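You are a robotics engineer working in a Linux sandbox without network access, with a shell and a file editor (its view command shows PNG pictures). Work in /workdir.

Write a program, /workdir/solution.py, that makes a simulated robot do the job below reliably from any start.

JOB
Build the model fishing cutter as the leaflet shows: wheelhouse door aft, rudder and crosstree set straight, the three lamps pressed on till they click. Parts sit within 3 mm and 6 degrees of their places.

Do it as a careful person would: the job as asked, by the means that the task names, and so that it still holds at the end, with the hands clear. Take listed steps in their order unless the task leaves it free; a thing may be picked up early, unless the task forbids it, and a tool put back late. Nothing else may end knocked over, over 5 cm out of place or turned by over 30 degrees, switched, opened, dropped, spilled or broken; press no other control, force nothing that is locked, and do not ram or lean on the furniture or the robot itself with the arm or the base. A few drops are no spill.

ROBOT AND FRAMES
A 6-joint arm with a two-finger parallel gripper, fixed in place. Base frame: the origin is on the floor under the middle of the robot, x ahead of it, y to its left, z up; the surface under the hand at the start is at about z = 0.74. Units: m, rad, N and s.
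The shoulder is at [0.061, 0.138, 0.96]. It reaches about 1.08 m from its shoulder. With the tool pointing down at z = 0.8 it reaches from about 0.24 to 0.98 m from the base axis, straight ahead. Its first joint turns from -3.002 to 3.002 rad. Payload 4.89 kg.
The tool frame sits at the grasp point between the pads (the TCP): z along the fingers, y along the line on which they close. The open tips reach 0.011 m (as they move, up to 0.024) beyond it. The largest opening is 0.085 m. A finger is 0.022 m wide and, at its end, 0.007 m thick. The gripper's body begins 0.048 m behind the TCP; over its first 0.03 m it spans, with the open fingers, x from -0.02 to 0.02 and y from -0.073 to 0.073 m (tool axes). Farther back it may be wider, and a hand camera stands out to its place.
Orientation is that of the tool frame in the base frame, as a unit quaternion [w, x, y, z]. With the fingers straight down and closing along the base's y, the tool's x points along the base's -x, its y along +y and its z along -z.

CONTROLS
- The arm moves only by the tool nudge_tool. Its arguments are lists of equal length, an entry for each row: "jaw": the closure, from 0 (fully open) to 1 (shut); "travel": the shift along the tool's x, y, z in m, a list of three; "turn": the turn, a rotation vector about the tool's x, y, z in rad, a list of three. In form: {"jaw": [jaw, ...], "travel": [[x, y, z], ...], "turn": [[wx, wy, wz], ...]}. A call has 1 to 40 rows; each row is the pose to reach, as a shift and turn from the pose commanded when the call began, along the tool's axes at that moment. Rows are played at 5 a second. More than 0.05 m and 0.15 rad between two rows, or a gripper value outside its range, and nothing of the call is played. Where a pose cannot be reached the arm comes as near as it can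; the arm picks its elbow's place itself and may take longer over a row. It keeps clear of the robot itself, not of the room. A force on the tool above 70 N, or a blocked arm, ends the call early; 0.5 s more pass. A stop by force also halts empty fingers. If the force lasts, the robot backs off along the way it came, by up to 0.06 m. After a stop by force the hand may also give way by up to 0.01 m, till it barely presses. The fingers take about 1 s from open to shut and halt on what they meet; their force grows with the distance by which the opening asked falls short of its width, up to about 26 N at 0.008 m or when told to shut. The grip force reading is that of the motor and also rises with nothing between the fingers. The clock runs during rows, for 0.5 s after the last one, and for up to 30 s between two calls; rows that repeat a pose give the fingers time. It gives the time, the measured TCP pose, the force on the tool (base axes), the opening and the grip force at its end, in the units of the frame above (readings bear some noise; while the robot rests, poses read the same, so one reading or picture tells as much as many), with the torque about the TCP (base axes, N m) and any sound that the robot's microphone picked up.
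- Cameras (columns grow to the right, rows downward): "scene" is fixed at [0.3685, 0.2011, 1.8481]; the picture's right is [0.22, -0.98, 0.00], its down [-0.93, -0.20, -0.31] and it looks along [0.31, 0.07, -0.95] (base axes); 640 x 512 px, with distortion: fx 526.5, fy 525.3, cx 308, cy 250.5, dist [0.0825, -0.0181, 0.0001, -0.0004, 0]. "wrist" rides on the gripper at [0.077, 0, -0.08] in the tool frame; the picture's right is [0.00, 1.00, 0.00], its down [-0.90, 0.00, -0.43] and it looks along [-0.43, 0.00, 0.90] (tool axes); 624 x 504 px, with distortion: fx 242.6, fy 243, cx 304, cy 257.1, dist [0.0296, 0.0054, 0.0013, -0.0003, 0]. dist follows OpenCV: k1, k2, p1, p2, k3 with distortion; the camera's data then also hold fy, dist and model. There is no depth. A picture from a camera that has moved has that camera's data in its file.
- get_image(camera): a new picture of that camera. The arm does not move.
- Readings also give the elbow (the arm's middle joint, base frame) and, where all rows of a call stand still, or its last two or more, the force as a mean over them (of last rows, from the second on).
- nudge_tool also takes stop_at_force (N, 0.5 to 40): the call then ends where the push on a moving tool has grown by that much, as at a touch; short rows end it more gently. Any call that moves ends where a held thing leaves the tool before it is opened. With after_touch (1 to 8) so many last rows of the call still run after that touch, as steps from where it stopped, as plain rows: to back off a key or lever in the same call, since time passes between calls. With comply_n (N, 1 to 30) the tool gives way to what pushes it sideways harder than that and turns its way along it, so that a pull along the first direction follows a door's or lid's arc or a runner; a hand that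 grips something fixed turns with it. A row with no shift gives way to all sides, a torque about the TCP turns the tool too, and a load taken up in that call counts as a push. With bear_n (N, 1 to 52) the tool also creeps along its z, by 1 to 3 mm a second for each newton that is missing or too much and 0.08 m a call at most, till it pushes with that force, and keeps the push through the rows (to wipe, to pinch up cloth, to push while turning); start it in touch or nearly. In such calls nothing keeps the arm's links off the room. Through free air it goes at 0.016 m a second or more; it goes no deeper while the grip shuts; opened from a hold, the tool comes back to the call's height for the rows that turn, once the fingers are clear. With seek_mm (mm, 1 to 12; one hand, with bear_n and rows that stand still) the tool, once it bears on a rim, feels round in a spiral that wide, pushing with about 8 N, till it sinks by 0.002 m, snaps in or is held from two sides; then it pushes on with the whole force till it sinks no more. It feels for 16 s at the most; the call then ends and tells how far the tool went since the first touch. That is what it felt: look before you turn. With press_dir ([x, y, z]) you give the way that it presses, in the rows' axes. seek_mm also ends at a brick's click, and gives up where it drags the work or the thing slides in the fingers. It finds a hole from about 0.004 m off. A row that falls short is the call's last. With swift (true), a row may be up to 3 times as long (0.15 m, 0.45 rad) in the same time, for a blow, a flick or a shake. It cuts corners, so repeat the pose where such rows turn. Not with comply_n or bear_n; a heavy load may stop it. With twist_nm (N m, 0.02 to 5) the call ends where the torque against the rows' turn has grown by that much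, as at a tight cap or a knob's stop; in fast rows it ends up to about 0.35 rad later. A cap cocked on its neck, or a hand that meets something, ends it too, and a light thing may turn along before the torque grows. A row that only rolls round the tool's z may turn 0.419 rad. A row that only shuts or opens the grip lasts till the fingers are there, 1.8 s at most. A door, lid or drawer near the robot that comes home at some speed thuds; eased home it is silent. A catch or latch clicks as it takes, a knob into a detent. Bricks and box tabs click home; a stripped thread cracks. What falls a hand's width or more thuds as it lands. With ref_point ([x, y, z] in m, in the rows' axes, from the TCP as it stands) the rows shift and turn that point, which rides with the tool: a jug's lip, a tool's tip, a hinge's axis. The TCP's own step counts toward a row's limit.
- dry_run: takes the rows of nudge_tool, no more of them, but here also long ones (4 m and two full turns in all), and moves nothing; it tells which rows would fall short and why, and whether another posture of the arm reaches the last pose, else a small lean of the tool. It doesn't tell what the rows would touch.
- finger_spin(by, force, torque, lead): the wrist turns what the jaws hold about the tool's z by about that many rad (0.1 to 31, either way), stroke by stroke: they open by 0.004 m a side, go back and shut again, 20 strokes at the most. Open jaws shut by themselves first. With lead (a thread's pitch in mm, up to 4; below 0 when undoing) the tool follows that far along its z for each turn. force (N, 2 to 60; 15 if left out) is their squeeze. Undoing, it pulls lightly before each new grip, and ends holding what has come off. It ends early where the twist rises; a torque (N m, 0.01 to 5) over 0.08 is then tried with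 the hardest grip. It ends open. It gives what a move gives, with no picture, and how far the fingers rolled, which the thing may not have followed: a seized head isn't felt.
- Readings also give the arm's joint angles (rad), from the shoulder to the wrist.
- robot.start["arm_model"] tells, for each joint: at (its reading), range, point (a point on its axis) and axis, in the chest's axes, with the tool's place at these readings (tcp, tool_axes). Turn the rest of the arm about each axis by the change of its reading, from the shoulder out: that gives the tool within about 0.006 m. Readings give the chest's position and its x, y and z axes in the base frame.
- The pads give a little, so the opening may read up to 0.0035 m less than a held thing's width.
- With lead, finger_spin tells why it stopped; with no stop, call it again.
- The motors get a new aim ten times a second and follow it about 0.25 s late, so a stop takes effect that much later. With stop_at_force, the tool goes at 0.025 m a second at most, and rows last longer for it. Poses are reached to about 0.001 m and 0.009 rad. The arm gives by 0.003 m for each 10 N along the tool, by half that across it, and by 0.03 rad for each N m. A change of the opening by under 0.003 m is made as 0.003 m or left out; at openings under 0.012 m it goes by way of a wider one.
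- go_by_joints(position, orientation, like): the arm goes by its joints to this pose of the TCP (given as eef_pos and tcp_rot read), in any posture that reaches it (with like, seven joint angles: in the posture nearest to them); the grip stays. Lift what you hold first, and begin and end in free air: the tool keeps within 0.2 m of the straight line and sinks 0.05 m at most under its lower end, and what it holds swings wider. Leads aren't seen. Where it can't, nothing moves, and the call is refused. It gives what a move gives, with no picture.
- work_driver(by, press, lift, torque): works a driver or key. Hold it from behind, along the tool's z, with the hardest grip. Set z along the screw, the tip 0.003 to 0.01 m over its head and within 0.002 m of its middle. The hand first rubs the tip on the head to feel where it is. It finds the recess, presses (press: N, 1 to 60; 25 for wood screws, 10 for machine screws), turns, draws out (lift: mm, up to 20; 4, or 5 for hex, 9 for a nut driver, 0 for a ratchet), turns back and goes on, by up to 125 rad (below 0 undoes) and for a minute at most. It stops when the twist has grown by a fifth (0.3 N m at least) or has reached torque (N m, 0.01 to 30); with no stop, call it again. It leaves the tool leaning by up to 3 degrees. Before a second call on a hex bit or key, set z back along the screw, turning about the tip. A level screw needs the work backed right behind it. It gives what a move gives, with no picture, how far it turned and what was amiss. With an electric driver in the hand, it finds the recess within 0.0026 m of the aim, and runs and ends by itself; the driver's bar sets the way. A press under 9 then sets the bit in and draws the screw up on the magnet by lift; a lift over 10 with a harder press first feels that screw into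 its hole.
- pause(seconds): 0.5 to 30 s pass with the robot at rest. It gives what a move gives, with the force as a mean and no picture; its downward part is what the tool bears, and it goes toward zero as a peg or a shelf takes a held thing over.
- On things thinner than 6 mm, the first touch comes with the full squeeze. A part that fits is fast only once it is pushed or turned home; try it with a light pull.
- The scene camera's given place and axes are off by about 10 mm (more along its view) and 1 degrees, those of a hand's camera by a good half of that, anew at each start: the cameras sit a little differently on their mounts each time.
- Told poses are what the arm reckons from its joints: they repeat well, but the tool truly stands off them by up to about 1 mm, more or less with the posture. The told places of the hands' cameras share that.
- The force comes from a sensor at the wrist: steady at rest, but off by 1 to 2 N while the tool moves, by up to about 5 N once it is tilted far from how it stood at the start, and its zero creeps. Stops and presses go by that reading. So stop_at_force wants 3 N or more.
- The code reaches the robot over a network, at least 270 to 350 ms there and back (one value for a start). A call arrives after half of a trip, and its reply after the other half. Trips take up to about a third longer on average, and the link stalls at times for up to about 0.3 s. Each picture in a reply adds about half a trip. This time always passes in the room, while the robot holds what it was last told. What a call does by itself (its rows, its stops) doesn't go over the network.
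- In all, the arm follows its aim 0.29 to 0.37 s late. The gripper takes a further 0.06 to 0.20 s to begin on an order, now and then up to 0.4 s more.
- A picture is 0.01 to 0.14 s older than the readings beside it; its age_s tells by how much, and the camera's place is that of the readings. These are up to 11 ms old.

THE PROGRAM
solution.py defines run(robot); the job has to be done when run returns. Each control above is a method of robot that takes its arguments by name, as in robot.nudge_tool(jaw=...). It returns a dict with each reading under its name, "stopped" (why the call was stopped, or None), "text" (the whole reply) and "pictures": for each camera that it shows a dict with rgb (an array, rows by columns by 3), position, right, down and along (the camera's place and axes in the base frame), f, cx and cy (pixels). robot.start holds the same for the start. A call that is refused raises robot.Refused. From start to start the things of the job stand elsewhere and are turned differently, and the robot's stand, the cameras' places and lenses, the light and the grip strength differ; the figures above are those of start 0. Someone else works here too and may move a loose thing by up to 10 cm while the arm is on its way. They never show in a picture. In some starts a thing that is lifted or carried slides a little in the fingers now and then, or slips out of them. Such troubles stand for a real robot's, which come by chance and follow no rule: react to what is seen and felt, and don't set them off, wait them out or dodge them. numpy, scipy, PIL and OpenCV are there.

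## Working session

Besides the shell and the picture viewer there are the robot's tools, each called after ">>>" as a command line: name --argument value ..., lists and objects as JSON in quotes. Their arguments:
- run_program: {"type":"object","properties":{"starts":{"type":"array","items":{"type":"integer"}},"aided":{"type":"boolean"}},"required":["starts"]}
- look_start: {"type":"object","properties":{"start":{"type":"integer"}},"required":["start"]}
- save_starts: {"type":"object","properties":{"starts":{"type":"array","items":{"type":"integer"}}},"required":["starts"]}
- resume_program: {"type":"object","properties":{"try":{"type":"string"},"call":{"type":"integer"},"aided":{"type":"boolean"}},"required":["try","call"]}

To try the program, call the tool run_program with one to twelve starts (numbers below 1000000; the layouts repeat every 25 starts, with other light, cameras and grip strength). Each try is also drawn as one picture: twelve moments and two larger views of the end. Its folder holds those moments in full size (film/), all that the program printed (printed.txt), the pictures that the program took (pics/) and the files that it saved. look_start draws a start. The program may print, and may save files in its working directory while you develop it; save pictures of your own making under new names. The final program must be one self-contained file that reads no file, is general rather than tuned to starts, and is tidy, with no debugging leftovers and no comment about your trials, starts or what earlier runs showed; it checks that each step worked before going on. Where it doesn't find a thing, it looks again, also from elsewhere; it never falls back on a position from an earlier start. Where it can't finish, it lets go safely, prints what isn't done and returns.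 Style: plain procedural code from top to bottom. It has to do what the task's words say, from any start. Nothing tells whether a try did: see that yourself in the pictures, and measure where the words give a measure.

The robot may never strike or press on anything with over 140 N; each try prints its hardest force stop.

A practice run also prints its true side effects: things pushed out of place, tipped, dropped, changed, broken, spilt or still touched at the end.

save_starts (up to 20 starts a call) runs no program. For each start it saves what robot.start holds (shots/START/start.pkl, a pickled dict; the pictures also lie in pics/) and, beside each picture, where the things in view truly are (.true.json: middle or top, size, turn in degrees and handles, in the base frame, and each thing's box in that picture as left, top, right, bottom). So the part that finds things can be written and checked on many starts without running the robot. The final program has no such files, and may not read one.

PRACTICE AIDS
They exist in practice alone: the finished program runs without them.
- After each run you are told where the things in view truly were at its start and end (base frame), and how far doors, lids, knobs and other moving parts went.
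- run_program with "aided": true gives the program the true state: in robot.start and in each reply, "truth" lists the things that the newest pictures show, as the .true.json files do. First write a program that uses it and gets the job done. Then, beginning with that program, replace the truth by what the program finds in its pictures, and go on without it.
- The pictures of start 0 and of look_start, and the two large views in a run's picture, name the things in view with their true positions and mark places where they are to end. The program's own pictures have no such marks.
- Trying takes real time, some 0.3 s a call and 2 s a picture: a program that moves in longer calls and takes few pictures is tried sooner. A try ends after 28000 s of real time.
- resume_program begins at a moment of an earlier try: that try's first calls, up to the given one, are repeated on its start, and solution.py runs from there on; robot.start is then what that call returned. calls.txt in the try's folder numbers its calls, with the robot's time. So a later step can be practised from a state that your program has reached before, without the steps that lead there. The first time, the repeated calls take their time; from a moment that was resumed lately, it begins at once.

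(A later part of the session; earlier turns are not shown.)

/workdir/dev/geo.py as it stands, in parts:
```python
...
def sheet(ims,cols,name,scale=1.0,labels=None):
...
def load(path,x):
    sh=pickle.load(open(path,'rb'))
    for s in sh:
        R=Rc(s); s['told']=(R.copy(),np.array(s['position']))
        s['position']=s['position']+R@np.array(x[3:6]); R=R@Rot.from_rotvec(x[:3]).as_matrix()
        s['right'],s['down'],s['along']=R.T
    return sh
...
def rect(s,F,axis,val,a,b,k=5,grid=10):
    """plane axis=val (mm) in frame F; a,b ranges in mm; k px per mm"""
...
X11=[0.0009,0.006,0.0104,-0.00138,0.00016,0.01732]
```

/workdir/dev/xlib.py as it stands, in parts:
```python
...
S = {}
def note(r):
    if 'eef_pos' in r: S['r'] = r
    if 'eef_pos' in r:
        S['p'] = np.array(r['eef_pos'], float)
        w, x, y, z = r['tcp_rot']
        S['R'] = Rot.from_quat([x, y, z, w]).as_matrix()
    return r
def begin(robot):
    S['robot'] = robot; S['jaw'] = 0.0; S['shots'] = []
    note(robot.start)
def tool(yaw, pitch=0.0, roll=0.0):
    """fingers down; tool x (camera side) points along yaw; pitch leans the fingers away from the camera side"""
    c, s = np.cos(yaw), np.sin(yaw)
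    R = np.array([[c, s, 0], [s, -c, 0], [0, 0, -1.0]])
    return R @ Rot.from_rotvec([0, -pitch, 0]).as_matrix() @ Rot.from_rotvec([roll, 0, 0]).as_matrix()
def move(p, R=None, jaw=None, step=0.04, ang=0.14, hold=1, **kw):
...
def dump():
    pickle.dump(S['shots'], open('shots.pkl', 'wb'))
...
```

```bash
cd /workdir && cat > dev/x4.py <<'EOF'
def nud(tr,tu=(0,0,0),n=1,**kw):
    return note(S['robot'].nudge_tool(jaw=[S['jaw']]*n,travel=[list(tr)]*n,turn=[list(tu)]*n,**kw))
def run(robot):
    begin(robot)
    R=tool(np.pi+0.5)
    r=move([0.75,0.40,1.0],R); r=move([0.7204,0.4003,0.86],R)
    L=[]
    def rec(tag): L.append((tag,S['p']*1000,S['r']['tcp_rot'],S['r']['joint angles'],S['r']['ft_force']))
    rec('0')
    for i in range(36): nud([0.00015,0,0]); rec('x')
    for i in range(24): nud([-0.00015,0,0]); rec('-x')
    for i in range(16): nud([0,0,0.0002]); rec('z')
    for i in range(14): nud([0,0,0],[0,0.002,0]); rec('ry')
    rng=np.random.default_rng(0)
    for i in range(24):
        d=rng.normal(0,0.004,3)*[1,1,1]
        note(robot.nudge_tool(jaw=[0]*3,travel=[d.tolist(),[0,0,0],[0,0,0]],turn=[[0,0,0]]*3)); rec('back')
    pickle.dump(L,open('L.pkl','wb'))
EOF
cat dev/xlib.py dev/x4.py > solution.py; cd dev; python3 -c "
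from geo import *
sh=load('../runs/006_start11/shots.pkl',X11)
ims=[]
for s in sh[:9:2]+[sh[7]]:
    R,c=s['told']; Rt=R@np.array([[0,-0.9029,-0.4299],[1,0,0],[0,-0.4299,0.9029]]).T; F=(Rt,c-Rt@[0.077,0,-0.08])
    ims.append(rect(s,F,'x',11,(-80,80),(-70,35),4))
sheet(ims,3,'a.png',1,[s['width'] for s in sh[:9:2]+[sh[7]]])
sheet([s['rgb'] for s in sh[9:]],2,'b.png',1.3)
"
```

```text
(no output)
```

>>> run_program --starts '[11]' --aided true

```text
start 11: the program ran to its end; ended at 148 s after 116 calls; force stops 0; side effects: none; picture: runs/007_start11/film.png
truly, at the start (base frame, m): cutter hull middle [0.713, -0.132, 0.821], turned -90.0 degrees; engine casing middle [0.713, -0.476, 0.76], turned 34.0 degrees; wheelhouse middle [0.54, -0.253, 0.76], turned -28.0 degrees; wheelhouse roof middle [0.859, -0.339, 0.744], turned 68.0 degrees; funnel middle [0.48, -0.404, 0.764], turned -137.0 degrees; fish hatch middle [0.582, -0.351, 0.755], turned -123.0 degrees; lifebuoy middle [0.824, -0.074, 0.745], turned 170.0 degrees; fish box middle [0.568, -0.461, 0.751], turned 114.0 degrees; fish box middle [0.891, -0.129, 0.751], turned 158.0 degrees; capstan middle [0.558, 0.012, 0.752], turned -140.0 degrees; main mast middle [0.657, 0.21, 0.822], turned -73.0 degrees; crosstree middle [0.547, -0.592, 0.744], turned 161.0 degrees; mizzen mast middle [0.592, 0.226, 0.82], turned -73.0 degrees; danish flag middle [0.543, 0.195, 0.782], turned -73.0 degrees; rudder middle [0.488, 0.18, 0.792], turned -73.0 degrees; red side lamp middle [0.461, -0.293, 0.747], turned 27.0 degrees
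truly, at the end (base frame, m): cutter hull middle [0.713, -0.132, 0.821], turned -90.0 degrees; engine casing middle [0.713, -0.476, 0.76], turned 34.0 degrees; wheelhouse middle [0.54, -0.253, 0.76], turned -28.0 degrees; wheelhouse roof middle [0.859, -0.339, 0.744], turned 68.0 degrees; funnel middle [0.48, -0.404, 0.764], turned -137.0 degrees; fish hatch middle [0.582, -0.351, 0.755], turned -123.0 degrees; lifebuoy middle [0.824, -0.074, 0.745], turned 170.0 degrees; fish box middle [0.568, -0.461, 0.751], turned 114.0 degrees; fish box middle [0.891, -0.129, 0.751], turned 158.0 degrees; capstan middle [0.558, 0.012, 0.752], turned -140.0 degrees; main mast middle [0.657, 0.21, 0.822], turned -73.0 degrees; crosstree middle [0.547, -0.592, 0.744], turned 161.0 degrees; mizzen mast middle [0.592, 0.226, 0.82], turned -73.0 degrees; danish flag middle [0.543, 0.195, 0.782], turned -73.0 degrees; rudder middle [0.488, 0.18, 0.792], turned -73.0 degrees; red side lamp middle [0.461, -0.293, 0.747], turned 27.0 degrees
```

View /workdir/v/a.png

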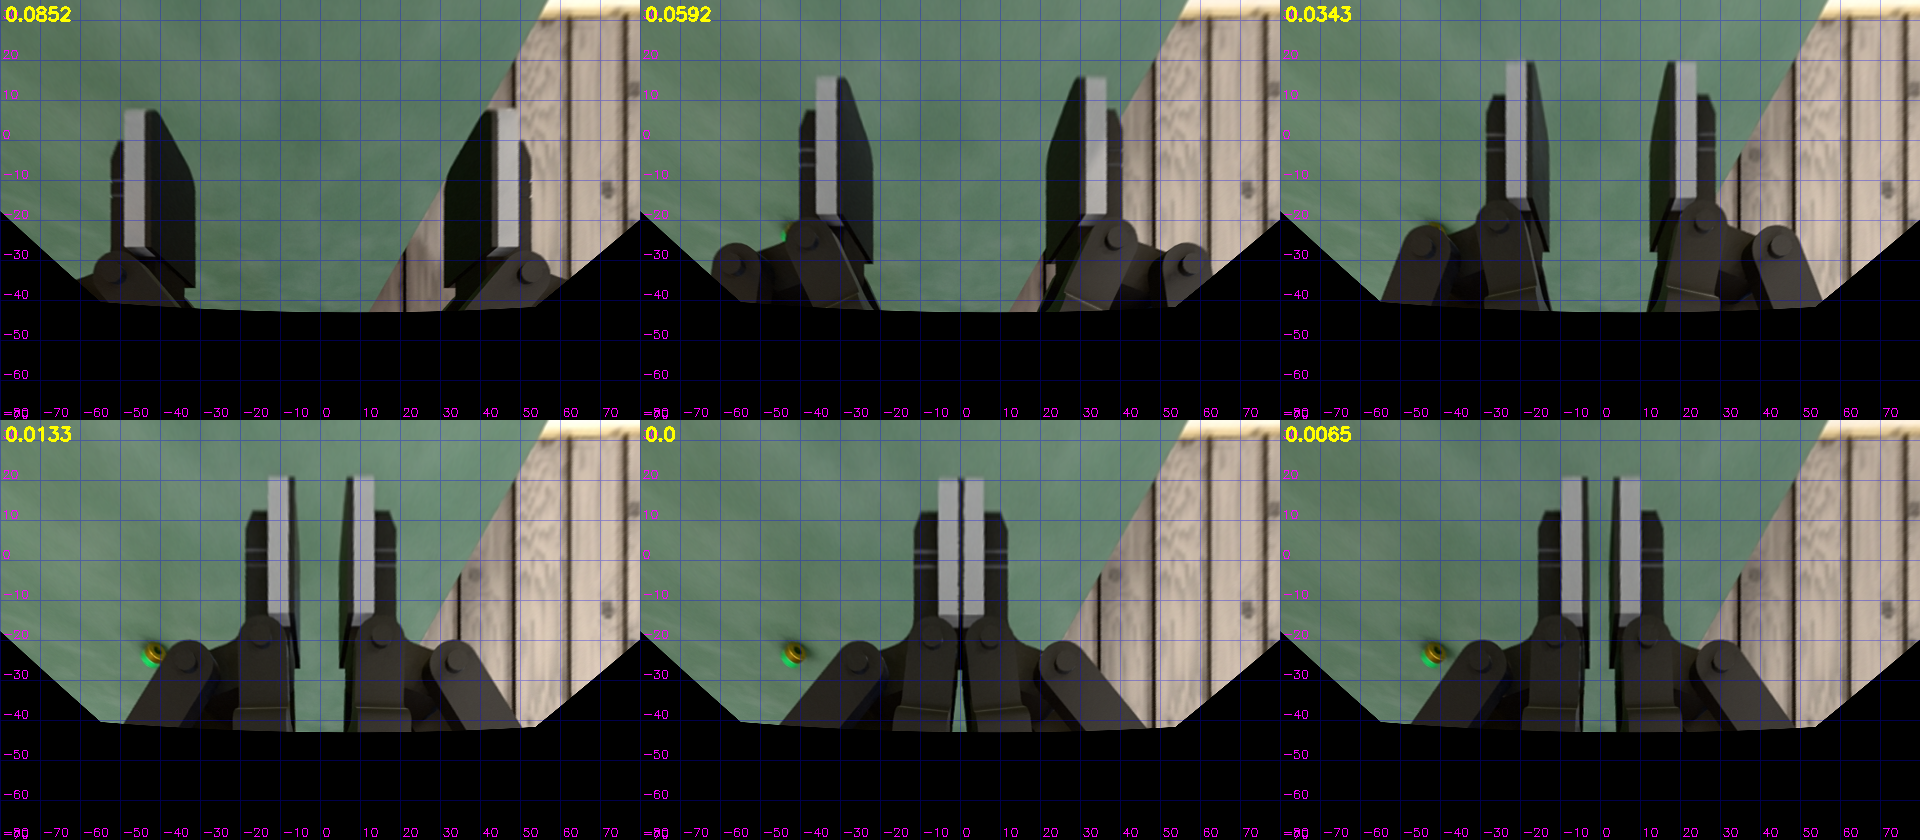

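View /workdir/v/b.png

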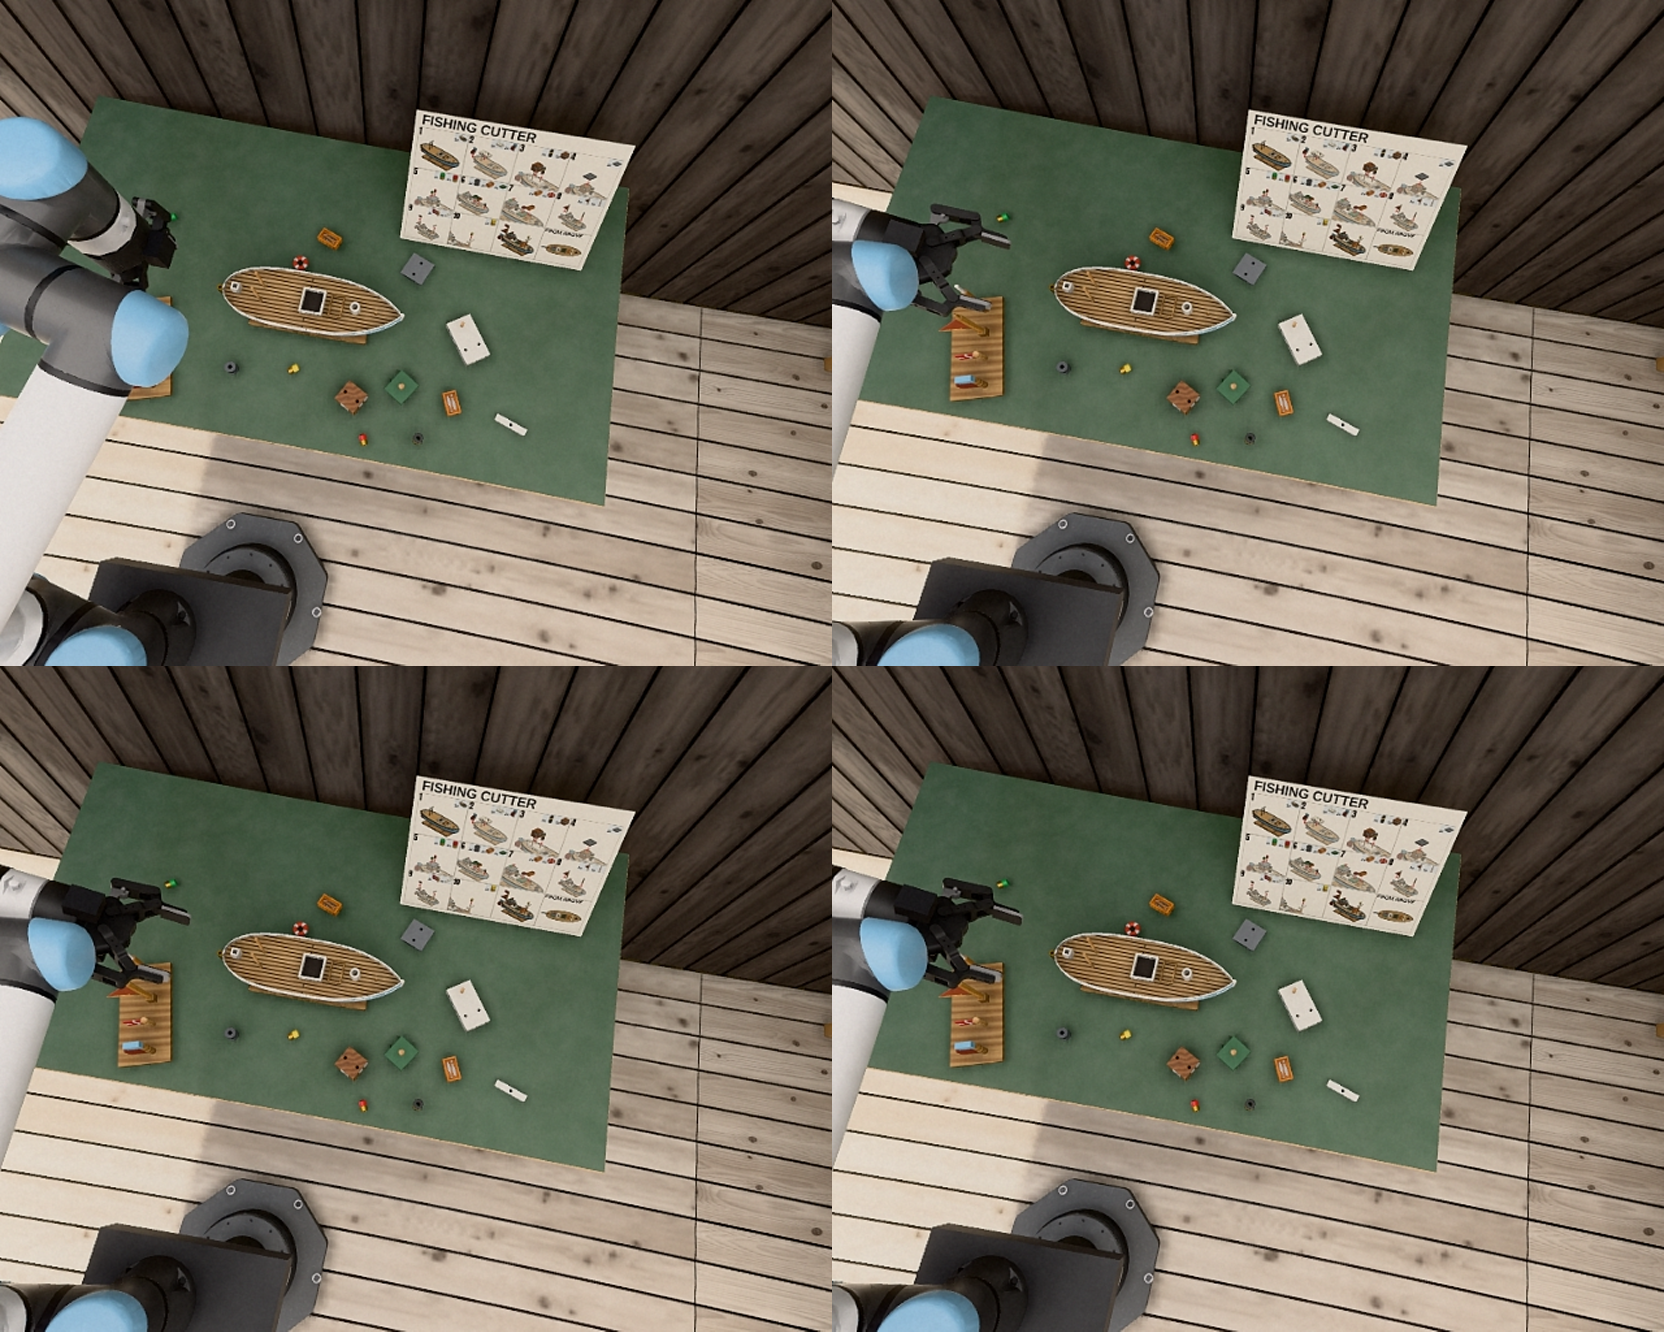

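```bash
cd /workdir; python3 -c "
import pickle
for t,p,q,j,f in pickle.load(open('runs/007_start11/L.pkl','rb')): print(t,p.round(1),q, end=' | ' )
" | tr '|' '\n' | uniq -c
```

```text
      1 0 [720.6 400.3 860.5] [-0.001, -0.246, 0.969, -0.001] 
      1  x [720.7 400.2 860.6] [-0.001, -0.246, 0.969, -0.001] 
      1  x [720.7 400.2 860.5] [-0.001, -0.246, 0.969, -0.001] 
      1  x [719.6 400.4 860.7] [-0.001, -0.246, 0.969, -0.001] 
     10  x [719.6 400.3 860.6] [-0.001, -0.246, 0.969, -0.001] 
      1  x [718.9 399.1 860.7] [-0.001, -0.246, 0.969, -0.001] 
      5  x [718.9 399.2 860.6] [-0.001, -0.246, 0.969, -0.001] 
      1  x [718.8 399.2 860.6] [-0.001, -0.246, 0.969, -0.001] 
      2  x [718.9 399.2 860.6] [-0.001, -0.246, 0.969, -0.001] 
      1  x [717.8 398.9 860.3] [-0.001, -0.246, 0.969, -0.001] 
     10  x [717.9 398.9 860.3] [-0.001, -0.246, 0.969, -0.001] 
      1  x [716.8 399.  860.4] [-0.001, -0.246, 0.969, -0.001] 
      1  x [716.8 398.9 860.3] [-0.001, -0.246, 0.969, -0.001] 
      1  x [716.8 398.9 860.4] [-0.001, -0.246, 0.969, -0.001] 
      5  -x [716.8 398.9 860.4] [-0.001, -0.246, 0.969, -0.001] 
      1  -x [718.  399.  860.4] [-0.001, -0.246, 0.969, -0.001] 
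      1  -x [718.  399.  860.5] [-0.001, -0.246, 0.969, -0.001] 
      1  -x [718.  399.  860.4] [-0.001, -0.246, 0.969, -0.001] 
      1  -x [718.  399.  860.5] [-0.001, -0.246, 0.969, -0.001] 
      2  -x [718.  399.  860.4] [-0.001, -0.246, 0.969, -0.001] 
      2  -x [718.  399.  860.5] [-0.001, -0.246, 0.969, -0.001] 
      2  -x [718.  399.  860.4] [-0.001, -0.246, 0.969, -0.001] 
      1  -x [719.  399.2 860.4] [-0.001, -0.246, 0.969, -0.001] 
      1  -x [719.  399.3 860.5] [-0.001, -0.246, 0.969, -0.001] 
      2  -x [719.  399.3 860.4] [-0.001, -0.246, 0.969, -0.001] 
      1  -x [719.  399.3 860.5] [-0.001, -0.246, 0.969, -0.001] 
      2  -x [719.  399.3 860.4] [-0.001, -0.246, 0.969, -0.001] 
      2  -x [719.  399.3 860.5] [-0.001, -0.246, 0.969, -0.001] 
      2  z [719.  399.3 860.4] [-0.001, -0.246, 0.969, -0.001] 
      1  z [719.  399.2 860.4] [-0.001, -0.246, 0.969, -0.001] 
      1  z [719.  399.3 860.4] [-0.001, -0.246, 0.969, -0.001] 
      3  z [718.9 399.3 859.2] [-0.001, -0.246, 0.969, -0.001] 
      1  z [718.9 399.2 859.2] [-0.001, -0.246, 0.969, -0.001] 
      1  z [718.9 399.3 859.2] [-0.001, -0.246, 0.969, -0.001] 
      1  z [719.  399.2 858.2] [-0.001, -0.246, 0.969, -0.001] 
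      4  z [719.  399.2 858.3] [-0.001, -0.246, 0.969, -0.001] 
      1  z [718.8 399.  857.5] [-0.001, -0.246, 0.969, -0.001] 
      1  z [718.8 399.  857.6] [-0.001, -0.246, 0.969, -0.001] 
      4  ry [718.8 399.  857.5] [-0.001, -0.246, 0.969, -0.001] 
      5  ry [718.9 399.  857.6] [-0.005, -0.246, 0.969, -0.001] 
      1  ry [719.  399.  857.6] [-0.009, -0.246, 0.969, 0.0] 
      1  ry [719.  399.  857.6] [-0.01, -0.246, 0.969, -0.001] 
      1  ry [719.  399.  857.6] [-0.009, -0.246, 0.969, 0.0] 
      2  ry [719.  399.  857.6] [-0.01, -0.246, 0.969, -0.001] 
      1  back [719.  399.  857.6] [-0.01, -0.246, 0.969, -0.001] 
      1  back [719.  399.  857.5] [-0.01, -0.246, 0.969, -0.001] 
      1  back [718.8 399.1 857.9] [-0.013, -0.25, 0.968, -0.001] 
      1  back [719.1 399.2 857.8] [-0.013, -0.25, 0.968, -0.001] 
      1  back [718.8 399.2 857.3] [-0.013, -0.25, 0.968, -0.001] 
      1  back [718.9 399.4 857.3] [-0.013, -0.25, 0.968, -0.001] 
      1  back [719.1 399.3 858. ] [-0.013, -0.25, 0.968, -0.001] 
      1  back [718.7 399.5 857.8] [-0.013, -0.25, 0.968, -0.001] 
      1  back [719.  399.6 857.6] [-0.013, -0.25, 0.968, -0.001] 
      1  back [719.  399.4 857.6] [-0.013, -0.25, 0.968, -0.001] 
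      1  back [719.  399.3 857.5] [-0.013, -0.25, 0.968, -0.001] 
      1  back [719.  399.1 857.4] [-0.013, -0.25, 0.968, -0.001] 
      1  back [718.8 399.2 857.5] [-0.013, -0.25, 0.968, -0.001] 
      1  back [719.2 399.2 857.6] [-0.013, -0.25, 0.968, -0.001] 
      1  back [718.7 399.2 857.5] [-0.013, -0.25, 0.968, -0.001] 
      1  back [719.5 399.4 857.7] [-0.013, -0.25, 0.968, -0.001] 
      1  back [718.9 399.3 857.2] [-0.013, -0.25, 0.968, -0.001] 
      1  back [719.2 399.5 857. ] [-0.013, -0.25, 0.968, -0.001] 
      1  back [719.  399.3 857. ] [-0.013, -0.25, 0.968, -0.001] 
      1  back [718.8 399.1 857.2] [-0.013, -0.25, 0.968, -0.001] 
      1  back [718.9 399.3 857. ] [-0.013, -0.25, 0.968, -0.001] 
      1  back [719.  399.3 857.5] [-0.013, -0.25, 0.968, -0.001] 
      1  back [718.8 399.4 857.5] [-0.013, -0.25, 0.968, -0.001] 
      1  back [719.3 399.4 857. ] [-0.013, -0.25, 0.968, -0.001] 
      1  
```

```bash
cd /workdir/dev; cat > p0_head.py <<'EOF'
"""Builds the model fishing cutter. Lengths are in mm, angles in rad, poses are 4 x 4 matrices."""
import itertools

import cv2
import numpy as np
from scipy.interpolate import CubicSpline
from scipy.spatial import ConvexHull
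from scipy.spatial.transform import Rotation

# ---------------------------------------------------------------- poses


def pose(shift=(0, 0, 0), turn=(0, 0, 0)):
    T = np.eye(4)
    T[:3, :3] = cv2.Rodrigues(np.array(turn, float))[0]
    T[:3, 3] = shift
    return T


def inverse(T):
    return np.linalg.inv(T)


def carry(T, points):
    return np.asarray(points, float) @ T[:3, :3].T + T[:3, 3]


def turn_of(T):
    return Rotation.from_matrix(T[:3, :3]).as_rotvec()


def heading(T):
    return np.arctan2(T[1, 0], T[0, 0])


def wrap(angle):
    return (angle + np.pi) % (2 * np.pi) - np.pi


def length(v):
    return np.linalg.norm(v, axis=-1)


def unit(v):
    return v / (length(v)[..., None] + 1e-12)


def shifted(T, by):
    return pose(by) @ T


# ---------------------------------------------------------------- shapes made of convex solids

FACES = 14
VAGUE = (np.nan, np.nan, np.nan)


def edge(a, b, radius=0.0):
    """Samples along a line: point, direction, and the radius of the tube whose outline they mark."""
    a, b = np.array(a, float), np.array(b, float)
    n = int(np.clip(length(b - a) / 1.5, 1, 24))
    points = a + (b - a) * (np.arange(n)[:, None] + 0.5) / n
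    return np.c_[points, np.tile(unit(b - a), (n, 1)), np.full(n, radius)]


def circle(x, y, z, r, radius=0.0):
    a = np.linspace(0, 2 * np.pi, int(np.clip(5 * r, 16, 40)), endpoint=False)
    return np.c_[x + r * np.cos(a), y + r * np.sin(a), z + 0 * a, -np.sin(a), np.cos(a), 0 * a, radius + 0 * a]


def solid(corners, colour, edges=None):
    corners = np.array(corners, float)
    hull = ConvexHull(corners)
    planes = hull.equations[np.unique(hull.equations.round(3), axis=0, return_index=True)[1]]
    if edges is None:
        on = np.abs(corners @ planes[:, :3].T + planes[:, 3]) < 1e-3
        pairs = itertools.combinations(range(len(corners)), 2)
        edges = [edge(corners[i], corners[j]) for i, j in pairs if np.sum(on[i] & on[j]) > 1]
    if colour is VAGUE:
        edges = []
    planes = np.vstack([planes, np.tile([0, 0, 0, -1e3], (FACES - len(planes), 1))])
    return dict(corners=corners, planes=planes, colour=colour, edges=np.vstack([np.zeros((0, 7))] + edges))


def block(x0, x1, y0, y1, z0, z1, colour):
    return solid(list(itertools.product((x0, x1), (y0, y1), (z0, z1))), colour)


def slab(x, half_x, half_y, z0, z1, colour):
    return block(x - half_x, x + half_x, -half_y, half_y, z0, z1, colour)


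def plate(outline, half_y, colour):
    return solid([(x, y, z) for x, z in outline for y in (-half_y, half_y)], colour)


def rod(x, y, r, z0, z1, colour):
    a = np.arange(12) * np.pi / 6
    corners = [(x + r * np.cos(t), y + r * np.sin(t), z) for t in a for z in (z0, z1)]
    edges = [circle(x, y, z1, r)]
    if z1 - z0 > 1:
        edges += [circle(x, y, z0, r), edge((x, y, z0), (x, y, z1), r), edge((x, y, z0), (x, y, z1), -r)]
    return solid(corners, colour, edges)


def bore(x, y, r, z, colour=(30, 25, 20)):
    return rod(x, y, r, z - 0.1, z + 0.05, colour)


def tray(x, half_x, half_y, wall, z0, z1, colour):
    return [block(x - half_x, x - half_x + wall, -half_y, half_y, z0, z1, colour),
            block(x + half_x - wall, x + half_x, -half_y, half_y, z0, z1, colour),
            block(x - half_x, x + half_x, -half_y, wall - half_y, z0, z1, colour),
            block(x - half_x, x + half_x, half_y - wall, half_y, z0, z1, colour)]


def shape(solids):
    low = np.array([s["corners"].min(0) for s in solids])
    high = np.array([s["corners"].max(0) for s in solids])
    return dict(solids=solids, planes=np.array([s["planes"] for s in solids]),
                middles=(low + high) / 2, radii=length(high - low) / 2,
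                colours=np.array([s["colour"] for s in solids], float),
                edges=np.vstack([s["edges"] for s in solids]),
                middle=(low.min(0) + high.max(0)) / 2, radius=length(high.max(0) - low.min(0)) / 2)

EOF
cat > p1_models.py <<'EOF'

# ---------------------------------------------------------------- the kit

CLOTH = (100, 135, 105)
WHITE, WOOD, TEAK, DARK = (235, 235, 230), (220, 175, 120), (190, 125, 50), (30, 25, 20)
BRASS, RED, BLUE, ORANGE = (185, 150, 40), (205, 45, 35), (140, 190, 220), (215, 130, 40)
DECK_Z = 82.0
RAIL = [(-182, 0, 91), (-176, 18, 90.5), (-155, 38, 90), (-110, 55, 89), (-50, 61.5, 88.5), (10, 62, 89),
        (70, 58, 91), (120, 46, 95), (165, 25, 99), (195, 1.5, 102)]


def hull_body():
    mirrored = [(x, -y, z) for x, y, z in RAIL[:0:-1]] + RAIL
    spline = CubicSpline(np.arange(len(mirrored)), mirrored)
    t = np.linspace(0, len(mirrored) - 1, 55)
    outer = spline(t)
    inner = outer + 2.8 * unit(np.cross(spline(t, 1), (0, 0, 1)))
    solids = []
    for i in range(len(t) - 1):
        top = np.array([outer[i], outer[i + 1], inner[i], inner[i + 1]])
        middle, along = spline((t[i] + t[i + 1]) / 2), spline((t[i] + t[i + 1]) / 2, 1)
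        marks = [edge(p - unit(along), p + unit(along)) for p in (outer[i], middle, inner[i])]
        solids.append(solid(np.vstack([top, top * (0.98, 0.98, 0) + (0, 0, DECK_Z - 1)]), WHITE, marks))
    side = outer[len(t) // 2:]
    for a, b in zip(side[:-3:3], side[3::3]):
        rim = np.array([(p[0] * 0.98, s * p[1] * 0.98, DECK_Z) for p in (a, b) for s in (1, -1)])
        solids.append(solid(np.vstack([rim, rim - (0, 0, 1)]), WOOD, []))
        solids.append(solid(np.vstack([rim - (0, 0, 0.5), rim * (0.95, 0.7, 0.4)]), VAGUE))
    for y in np.arange(-5, 6) * 8.2:
        x = side[side[:, 1] > abs(y) + 5, 0]
        solids.append(block(x.min() + 4, x.max() - 4, y - 0.7, y + 0.7, DECK_Z - 0.1, DECK_Z + 0.03, (110, 80, 55)))
    return solids + [slab(0, 118, 42, 0, 9, VAGUE), slab(0, 75, 30, 9, 40, VAGUE), block(-188, 170, -3, 3, 18, 70, VAGUE),
                     block(190, 200, -3, 3, 70, 104, VAGUE), block(-187, -177, -3, 3, 60, 92, VAGUE)]


def lamp(colour):
    return shape([rod(0, 0, 7, 0, 11, BRASS), rod(0, 0, 7.5, 11, 24, colour), bore(0, 0, 3.3, 0, (70, 45, 15))])


def lifebuoy():
    solids = []
    for i in range(16):
        ends = [pose(turn=(0, 0, (i + k) * np.pi / 8)) for k in (0, 1)]
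        section = [(11.3 + 5 * np.cos(a), 0, 5 + 5 * np.sin(a)) for a in np.arange(8) * np.pi / 4]
        a, b = (carry(T, (11.45, 0, 5)) for T in ends)
        solids.append(solid(np.vstack([carry(T, section) for T in ends]), WHITE if i % 4 == 0 else RED,
                            [edge(a, b, 5), edge(a, b, -5)]))
    return shape(solids)


SHAPES = {
    "hull": shape(hull_body() + tray(5.5, 24.5, 27.5, 4.5, DECK_Z, 94, WHITE) + tray(56.5, 14, 24, 3, DECK_Z, 87, TEAK) + [
        slab(5.5, 20, 23, DECK_Z, 82.5, (65, 58, 55)),
        rod(95.5, 0, 10.5, DECK_Z, 103, WHITE), bore(95.5, 0, 6, 103, (110, 110, 105)),
        slab(-152.5, 8.3, 8.3, DECK_Z, 103, WHITE), slab(-152.5, 4.5, 4.5, 102.9, 103.05, (100, 100, 95)),
        rod(140.5, 0, 3.7, DECK_Z, 97, WOOD), rod(-192.5, 0, 6.5, 46, 76, BRASS), bore(-192.5, 0, 3.4, 76),
        rod(-102.5, 15.5, 3, DECK_Z, 162, WOOD), rod(-102.5, -15.5, 3, DECK_Z, 162, WOOD)]),
    "casing": shape([slab(0, 50, 28, 0, 24, WHITE), rod(32, 0, 3.7, 24, 40, WOOD),
                     bore(-22, 15.5, 3.5, 24, (100, 100, 95)), bore(-22, -15.5, 3.5, 24, (100, 100, 95))]),
    "wheelhouse": shape([slab(0, 23.5, 24.5, 0, 40, (165, 100, 50)), bore(0, 15.5, 3.5, 40), bore(0, -15.5, 3.5, 40),
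                         block(-24, -23, -9, 9, 2, 35, WHITE)]),
    "roof": shape([slab(0, 28, 29, 0, 9, (125, 128, 140)), bore(0, 15.5, 3.5, 9), bore(0, -15.5, 3.5, 9)]),
    "funnel": shape([rod(0, 0, 9.5, 0, 30, DARK), rod(0, 0, 10, 30, 40, (230, 190, 30)), rod(0, 0, 9.5, 40, 48, (50, 50, 52)),
                     bore(0, 0, 4.3, 48, (10, 10, 10))]),
    "hatch": shape([slab(0, 19, 22, 0, 8, VAGUE), slab(0, 25, 28, 8, 15, (65, 135, 85)), rod(0, 0, 5, 15, 31, WOOD)]),
    "box": shape([slab(0, 10, 20, 0, 4, VAGUE), slab(0, 14, 24, 4, 15, ORANGE), slab(0, 8, 18, 15, 16, VAGUE)] + tray(0, 14, 24, 3, 15, 23, ORANGE)),
    "capstan": shape([rod(0, 0, 12, 0, 5, (70, 72, 80)), rod(0, 0, 9, 5, 18, (70, 72, 80)), rod(0, 0, 11.5, 18, 25, (100, 103, 115)), bore(0, 0, 4.2, 25, (10, 10, 10))]),
    "crosstree": shape([slab(0, 7, 34, 0, 9, WHITE), bore(0, 0, 3.6, 9, (100, 100, 95))]),
    "lifebuoy": lifebuoy(),
    "red lamp": lamp((225, 50, 45)), "green lamp": lamp((45, 180, 80)), "yellow lamp": lamp((230, 210, 60)),
    "rack": shape([block(-70, 35, -196, 24, 0, 10, WOOD), rod(0, 0, 10.5, 10, 30, WOOD), block(-8.3, 8.3, -65.8, -49.2, 10, 30, WOOD),
                   rod(0, -113.5, 6, 10, 26, WOOD), rod(0, -170.5, 6.5, 10, 70, WOOD)]),
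    "main mast": shape([rod(0, 0, 6, 0, 104, TEAK), rod(0, 0, 3, 104, 140, WHITE)]),
    "mizzen mast": shape([slab(0, 4, 4, 0, 18, TEAK), rod(0, 0, 5.7, 18, 120, TEAK), rod(0, 0, 3, 120, 137, TEAK),
                          plate([(-5, 51), (-66, 56), (-5, 115)], 0.8, (185, 80, 40)), plate([(-5, 46), (-70, 52), (-70, 56), (-5, 50)], 2, VAGUE)]),
    "flag": shape([rod(0, 0, 6.8, 0, 31, WOOD), block(-43, -6.5, -1, 1, 1.5, 30, RED), block(-43.2, -6.5, -1.2, 1.2, 13.5, 18.5, WHITE),
                   block(-22.3, -17.7, -1.25, 1.25, 1.2, 30.3, WHITE)]),
    "rudder": shape([block(-31, 6, -6, 6, 0, 20, BLUE), plate([(-9, 0), (-31, 0), (-45, -15), (-45, -54), (-9, -54)], 2.5, (130, 35, 25)),
                     rod(0, 0, 3, -25, 0, VAGUE)]),
}
EOF
cat > p2_see.py <<'EOF'

# ---------------------------------------------------------------- what a camera should see

TABLE_Z = 740.0


def thing(kind, at, on=None):
    """on is what the pose is given in: None for the base frame, "hand", or another thing."""
    return dict(kind=kind, shape=SHAPES.get(kind), pose=at, on=on)


def where(item, view=None):
    if item["on"] is None:
        return item["pose"]
    if isinstance(item["on"], str):
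        return view["hand"] @ item["pose"]
    return where(item["on"], view) @ item["pose"]


def pixels(view, points):
    p = carry(inverse(where(view["camera"], view)), points)
    depth = np.maximum(p[..., 2], 1.0)
    x, y = np.clip(p[..., 0] / depth, -3, 3), np.clip(p[..., 1] / depth, -3, 3)
    (k1, k2, p1, p2, k3), r = view["dist"], x * x + y * y
    gain = 1 + r * (k1 + r * (k2 + r * k3))
    u = x * gain + 2 * p1 * x * y + p2 * (r + 2 * x * x)
    v = y * gain + p1 * (r + 2 * y * y) + 2 * p2 * x * y
    uv = np.stack([u, v], -1) * np.diag(view["lens"])[:2] + view["lens"][:2, 2]
    return np.where((p[..., 2:] > 10) & (r[..., None] < 4), uv, -1e3)


def rays(view, uv):
    flat = cv2.undistortPoints(np.array(uv, float).reshape(-1, 1, 2), view["lens"], view["dist"]).reshape(-1, 2)
    return unit(np.c_[flat, np.ones(len(flat))] @ where(view["camera"], view)[:3, :3].T)


def eye(view):
    return where(view["camera"], view)[:3, 3]


def at_height(view, uv, z):
    d = rays(view, uv)
    return eye(view) + d * ((z - eye(view)[2]) / np.minimum(d[:, 2], -0.05))[:, None]


def in_picture(view, uv, border=2):
    h, w = view["rgb"].shape[:2]
    return np.all((uv > border) & (uv < (w - 1 - border, h - 1 - border)), axis=-1)


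def colour_at(view, uv):
    flat = np.asarray(uv, np.float32).reshape(-1, 2)
    rows = np.resize(flat, (len(flat) // 1000 + 1, 1000, 2))
    found = cv2.remap(view["rgb"], rows, None, cv2.INTER_LINEAR, borderMode=cv2.BORDER_REPLICATE)
    return found.reshape(-1, 3)[:len(flat)].reshape(np.shape(uv)[:-1] + (3,))


def cast(view, directions, things):
    """Distance, colour and index of the thing (-1 for the table) that each ray from the camera meets."""
    origin = eye(view)
    depth = (TABLE_Z - 1.5 - origin[2]) / np.minimum(directions[:, 2], -1e-3)
    colour = np.tile(np.array(CLOTH, float), (len(directions), 1))
    owner = np.full(len(directions), -1)
    for k, item in enumerate(things):
        body, T = item["shape"], where(item, view)
        to = carry(T, body["middle"]) - origin
        near = np.flatnonzero((directions @ to) ** 2 > to @ to - body["radius"] ** 2)
        if not len(near):
            continue
        o, d = (origin - T[:3, 3]) @ T[:3, :3], directions[near] @ T[:3, :3]
        to = body["middles"] - o
        ray, part = np.nonzero((d @ to.T) ** 2 > np.sum(to * to, 1) - body["radii"] ** 2)
        normals = body["planes"][:, :, :3]
        slope = (normals[part] @ d[ray, :, None])[:, :, 0] + 1e-12
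        t = -(normals @ o + body["planes"][:, :, 3])[part] / slope
        entries = np.where(slope < 0, t, -np.inf)
        face, enter = entries.argmax(1), entries.max(1)
        hit = np.flatnonzero((enter < np.where(slope > 0, t, np.inf).min(1)) & (enter > 0) & (enter < depth[near[ray]]))
        hit = hit[np.argsort(-enter[hit])]
        upward = normals[part[hit], face[hit]] @ T[2, :3]
        seen = near[ray[hit]]
        depth[seen], owner[seen] = enter[hit], k
        colour[seen] = body["colours"][part[hit]] * (0.68 + 0.32 * np.maximum(upward, -0.5))[:, None]
    return depth, colour, owner


def outline(view, item, things):
    """The item's edges that should show: own coordinates, normal in the picture, step in colour across."""
    T, samples = where(item, view), item["shape"]["edges"]
    points, along = carry(T, samples[:, :3]), samples[:, 3:6] @ T[:3, :3].T
    across = np.cross(along, unit(points - eye(view)))
    points = points + unit(across) * samples[:, 6:]
    index = np.flatnonzero(in_picture(view, pixels(view, points), 4) & (length(across) > 0.15))
    points, along, sight = points[index], along[index], points[index] - eye(view)
    side = unit(across[index]) * length(sight)[:, None] / view["lens"][0, 0]
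    depth, colour, _ = cast(view, unit(np.vstack([sight, sight - side, sight + side])), things + view["fingers"])
    n = len(index)
    step = colour[2 * n:] - colour[n:2 * n]
    good = (depth[:n] > length(sight) - 1.5) & (np.nan_to_num(length(step)) > 25)
    uv = pixels(view, points)
    normal = unit(pixels(view, points + along * 0.1) - uv)[:, ::-1] * (1, -1)
    normal *= np.sign(np.sum(normal * (pixels(view, points + side) - uv), 1))[:, None]
    return dict(points=carry(inverse(T), points[good]), uv=uv[good], normal=normal[good], step=step[good], index=index[good])


def edge_strength(view, uv, normal, step):
    change = colour_at(view, uv + normal) - colour_at(view, uv - normal)
    wanted = np.sum(change * unit(step), -1)
    return (wanted - 0.25 * length(change - wanted[..., None] * unit(step))) / (0.5 * length(step) + 25)


def snap(view, edges, reach):
    """How far along its normal each edge really lies in the picture, and how clear it is there."""
    offsets = np.arange(-reach - 1, reach + 1.01, 0.5)
    normal = edges["normal"][:, None]
    strength = edge_strength(view, edges["uv"][:, None] + normal * offsets[:, None], normal, edges["step"][:, None])
    before, here, after = strength[:, :-2], strength[:, 1:-1], strength[:, 2:]
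    peaks = np.where((here >= before) & (here > after), np.minimum(here, 1.2), 0) * np.exp(-0.5 * (offsets[1:-1] / reach) ** 2)
    rows, best = np.arange(len(peaks)), peaks.argmax(1)
    a, b, c = before[rows, best], here[rows, best], after[rows, best]
    offset = offsets[best + 1] + np.clip(0.25 * (a - c) / np.minimum(a - 2 * b + c, -1e-6), -0.5, 0.5)
    return offset, np.where((peaks[rows, best] > 0) & (b > 0.12), np.minimum(b, 1.0), 0)


def fit(views, shown, free, things, reaches=(5, 3, 2, 1.5)):
    """Moves the free things, each given with six standard deviations in its own axes, till the edges of the
    shown things lie on those in the views. Returns the share of each shown thing's edges that was found."""
    first = [item["pose"] for item, _ in free]
    spread = np.array([s for _, s in free], float).ravel()
    used, x = np.flatnonzero(spread), np.zeros(np.count_nonzero(spread))

    def settle(values):
        full = np.zeros(len(spread))
        full[used] = values * spread[used]
        for (item, _), T, v in zip(free, first, full.reshape(-1, 6)):
            item["pose"] = T @ pose(v[:3], v[3:])

    def misses(values):
        settle(values)
        return np.concatenate([np.sum((pixels(v, carry(where(item, v), e["points"])) - e["uv"]) * e["normal"], 1) - offset
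                               for v, item, e, offset, _ in matches])

    for reach in reaches:
        matches = []
        for view, item in itertools.product(views, shown):
            edges = outline(view, item, things)
            matches.append((view, item, edges) + snap(view, edges, reach))
        trust = np.concatenate([m[4] for m in matches])
        miss = misses(x)
        slopes = np.array([(misses(x + 1e-3 * e) - miss) / 1e-3 for e in np.eye(len(x))]).reshape(len(x), -1).T
        step = np.zeros(len(x))
        for scale in (reach / 2, reach / 3, reach / 4, reach / 4):
            weight = trust / (1 + ((miss + slopes @ step) / scale) ** 2) / scale ** 2 / 4
            weighted = slopes.T * weight
            step = -np.linalg.solve(weighted @ slopes + np.eye(len(x)), weighted @ miss + x)
        x = x + step
    found = (np.abs(misses(x)) < 1.0) & (trust > 0)
    owner = np.concatenate([np.full(len(m[3]), i % len(shown)) for i, m in enumerate(matches)])
    return [found[owner == i].sum() / max(np.sum(owner == i), 20) for i in range(len(shown))]

EOF
cat > dv.py <<'EOF'
import pickle, sys, time, json
src=''.join(open('/workdir/dev/'+f).read() for f in ('p0_head.py','p1_models.py','p2_see.py'))
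exec(compile(src,'core','exec'))
np.set_printoptions(precision=2, suppress=True, linewidth=200)
from geo import sheet
NOM=np.eye(4); NOM[:3,:3]=np.array([[0,-0.9029,-0.4299],[1,0,0],[0,-0.4299,0.9029]]); NOM[:3,3]=(77,0,-80)
NOM[:3,:3]=Rotation.from_matrix(NOM[:3,:3]).as_matrix()
def cloth(rgb):
    p=rgb[::4,::4].reshape(-1,3).astype(float); g=(p[:,1]>1.1*p[:,0])&(p[:,1]>1.1*p[:,2])&(p[:,1]>45)
    return np.median(p[g],0)
def mkview(s,cam):
    T=np.eye(4); T[:3,:3]=Rotation.from_matrix(np.array([s['right'],s['down'],s['along']]).T).as_matrix(); T[:3,3]=np.array(s['position'])*1000
    fing=[dict(kind='f',shape=shape([block(-16,16,41,75,-60,14,VAGUE),block(-16,16,-75,-41,-60,14,VAGUE)]),pose=np.eye(4),on='hand')]
    return dict(hand=T@inverse(NOM),camera=cam,lens=np.array([[s['f'],0,s['cx']],[0,s['fy'],s['cy']],[0,0,1.]]),dist=np.array(s['dist'],float),
        rgb=(s['rgb']*(np.array(CLOTH)/cloth(s['rgb']))).astype('f4'),raw=s['rgb'],fingers=fing,tag=s.get('tag'))
def flat(x,y,yaw,z=740): return pose((x,y,z),(0,0,np.radians(yaw)))
def overlay(v,shown,things,k=3,pad=15,box=None,reach=2):
    E=[outline(v,t,things) for t in shown]
    uv=np.vstack([e['uv'] for e in E]+[np.zeros((0,2))])
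    if box is None:
        if len(uv)==0: uv=np.array([[100,100.]])
        lo=np.maximum(uv.min(0)-pad,0).astype(int); hi=(uv.max(0)+pad).astype(int)
    else: lo,hi=np.array(box[:2]),np.array(box[2:])
    raw=v['raw'] if 'raw' in v else np.clip(v['rgb'],0,255).astype('u1')
    im=cv2.resize(raw[lo[1]:hi[1],lo[0]:hi[0]],None,fx=k,fy=k,interpolation=cv2.INTER_CUBIC).copy()
    for e in E:
        o,w=snap(v,e,reach)
        for p,a,b in zip(e['uv'],o,w):
            q=(p-lo+0.5)*k-0.5
            cv2.circle(im,(int(q[0]*8),int(q[1]*8)),8,(0,0,255) if (b>0 and abs(a)<1) else (255,0,255),-1,cv2.LINE_AA,3)
    return im
def render(v,things):
    h,w=v['rgb'].shape[:2]; uv=np.stack(np.meshgrid(np.arange(w),np.arange(h)),-1).reshape(-1,2); out=[]
    for i in range(0,len(uv),20000): out.append(cast(v,rays(v,uv[i:i+20000]),things+v['fingers'])[1])
    return np.clip(np.nan_to_num(np.vstack(out),nan=0),0,255).reshape(h,w,3).astype('u1')
EOF
cat > t1.py <<'EOF'
from dv import *
sh=pickle.load(open('../runs/004_start11/shots.pkl','rb'))
cam=thing('camera',NOM@pose((-1.38,0.16,17.32),(0.0009,0.006,0.0104)),'hand')
V=[mkview(s,cam) for s in sh]
hull=thing('hull',flat(713,-132,-90))
t=time.time(); print(fit([V[7]],[hull],[(hull,(5,5,1,0,0,0.05))],[hull]),hull['pose'][:3,3],np.degrees(heading(hull['pose'])),time.time()-t)
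sheet([overlay(V[7],[hull],[hull],3),overlay(V[25],[hull],[hull],3)],1,'a.png')
EOF
python3 t1.py
```

```text
[np.float64(0.37732342007434944)] [ 713.0703 -132.8693  740.6234] -89.82093014416199 0.40515661239624023
```

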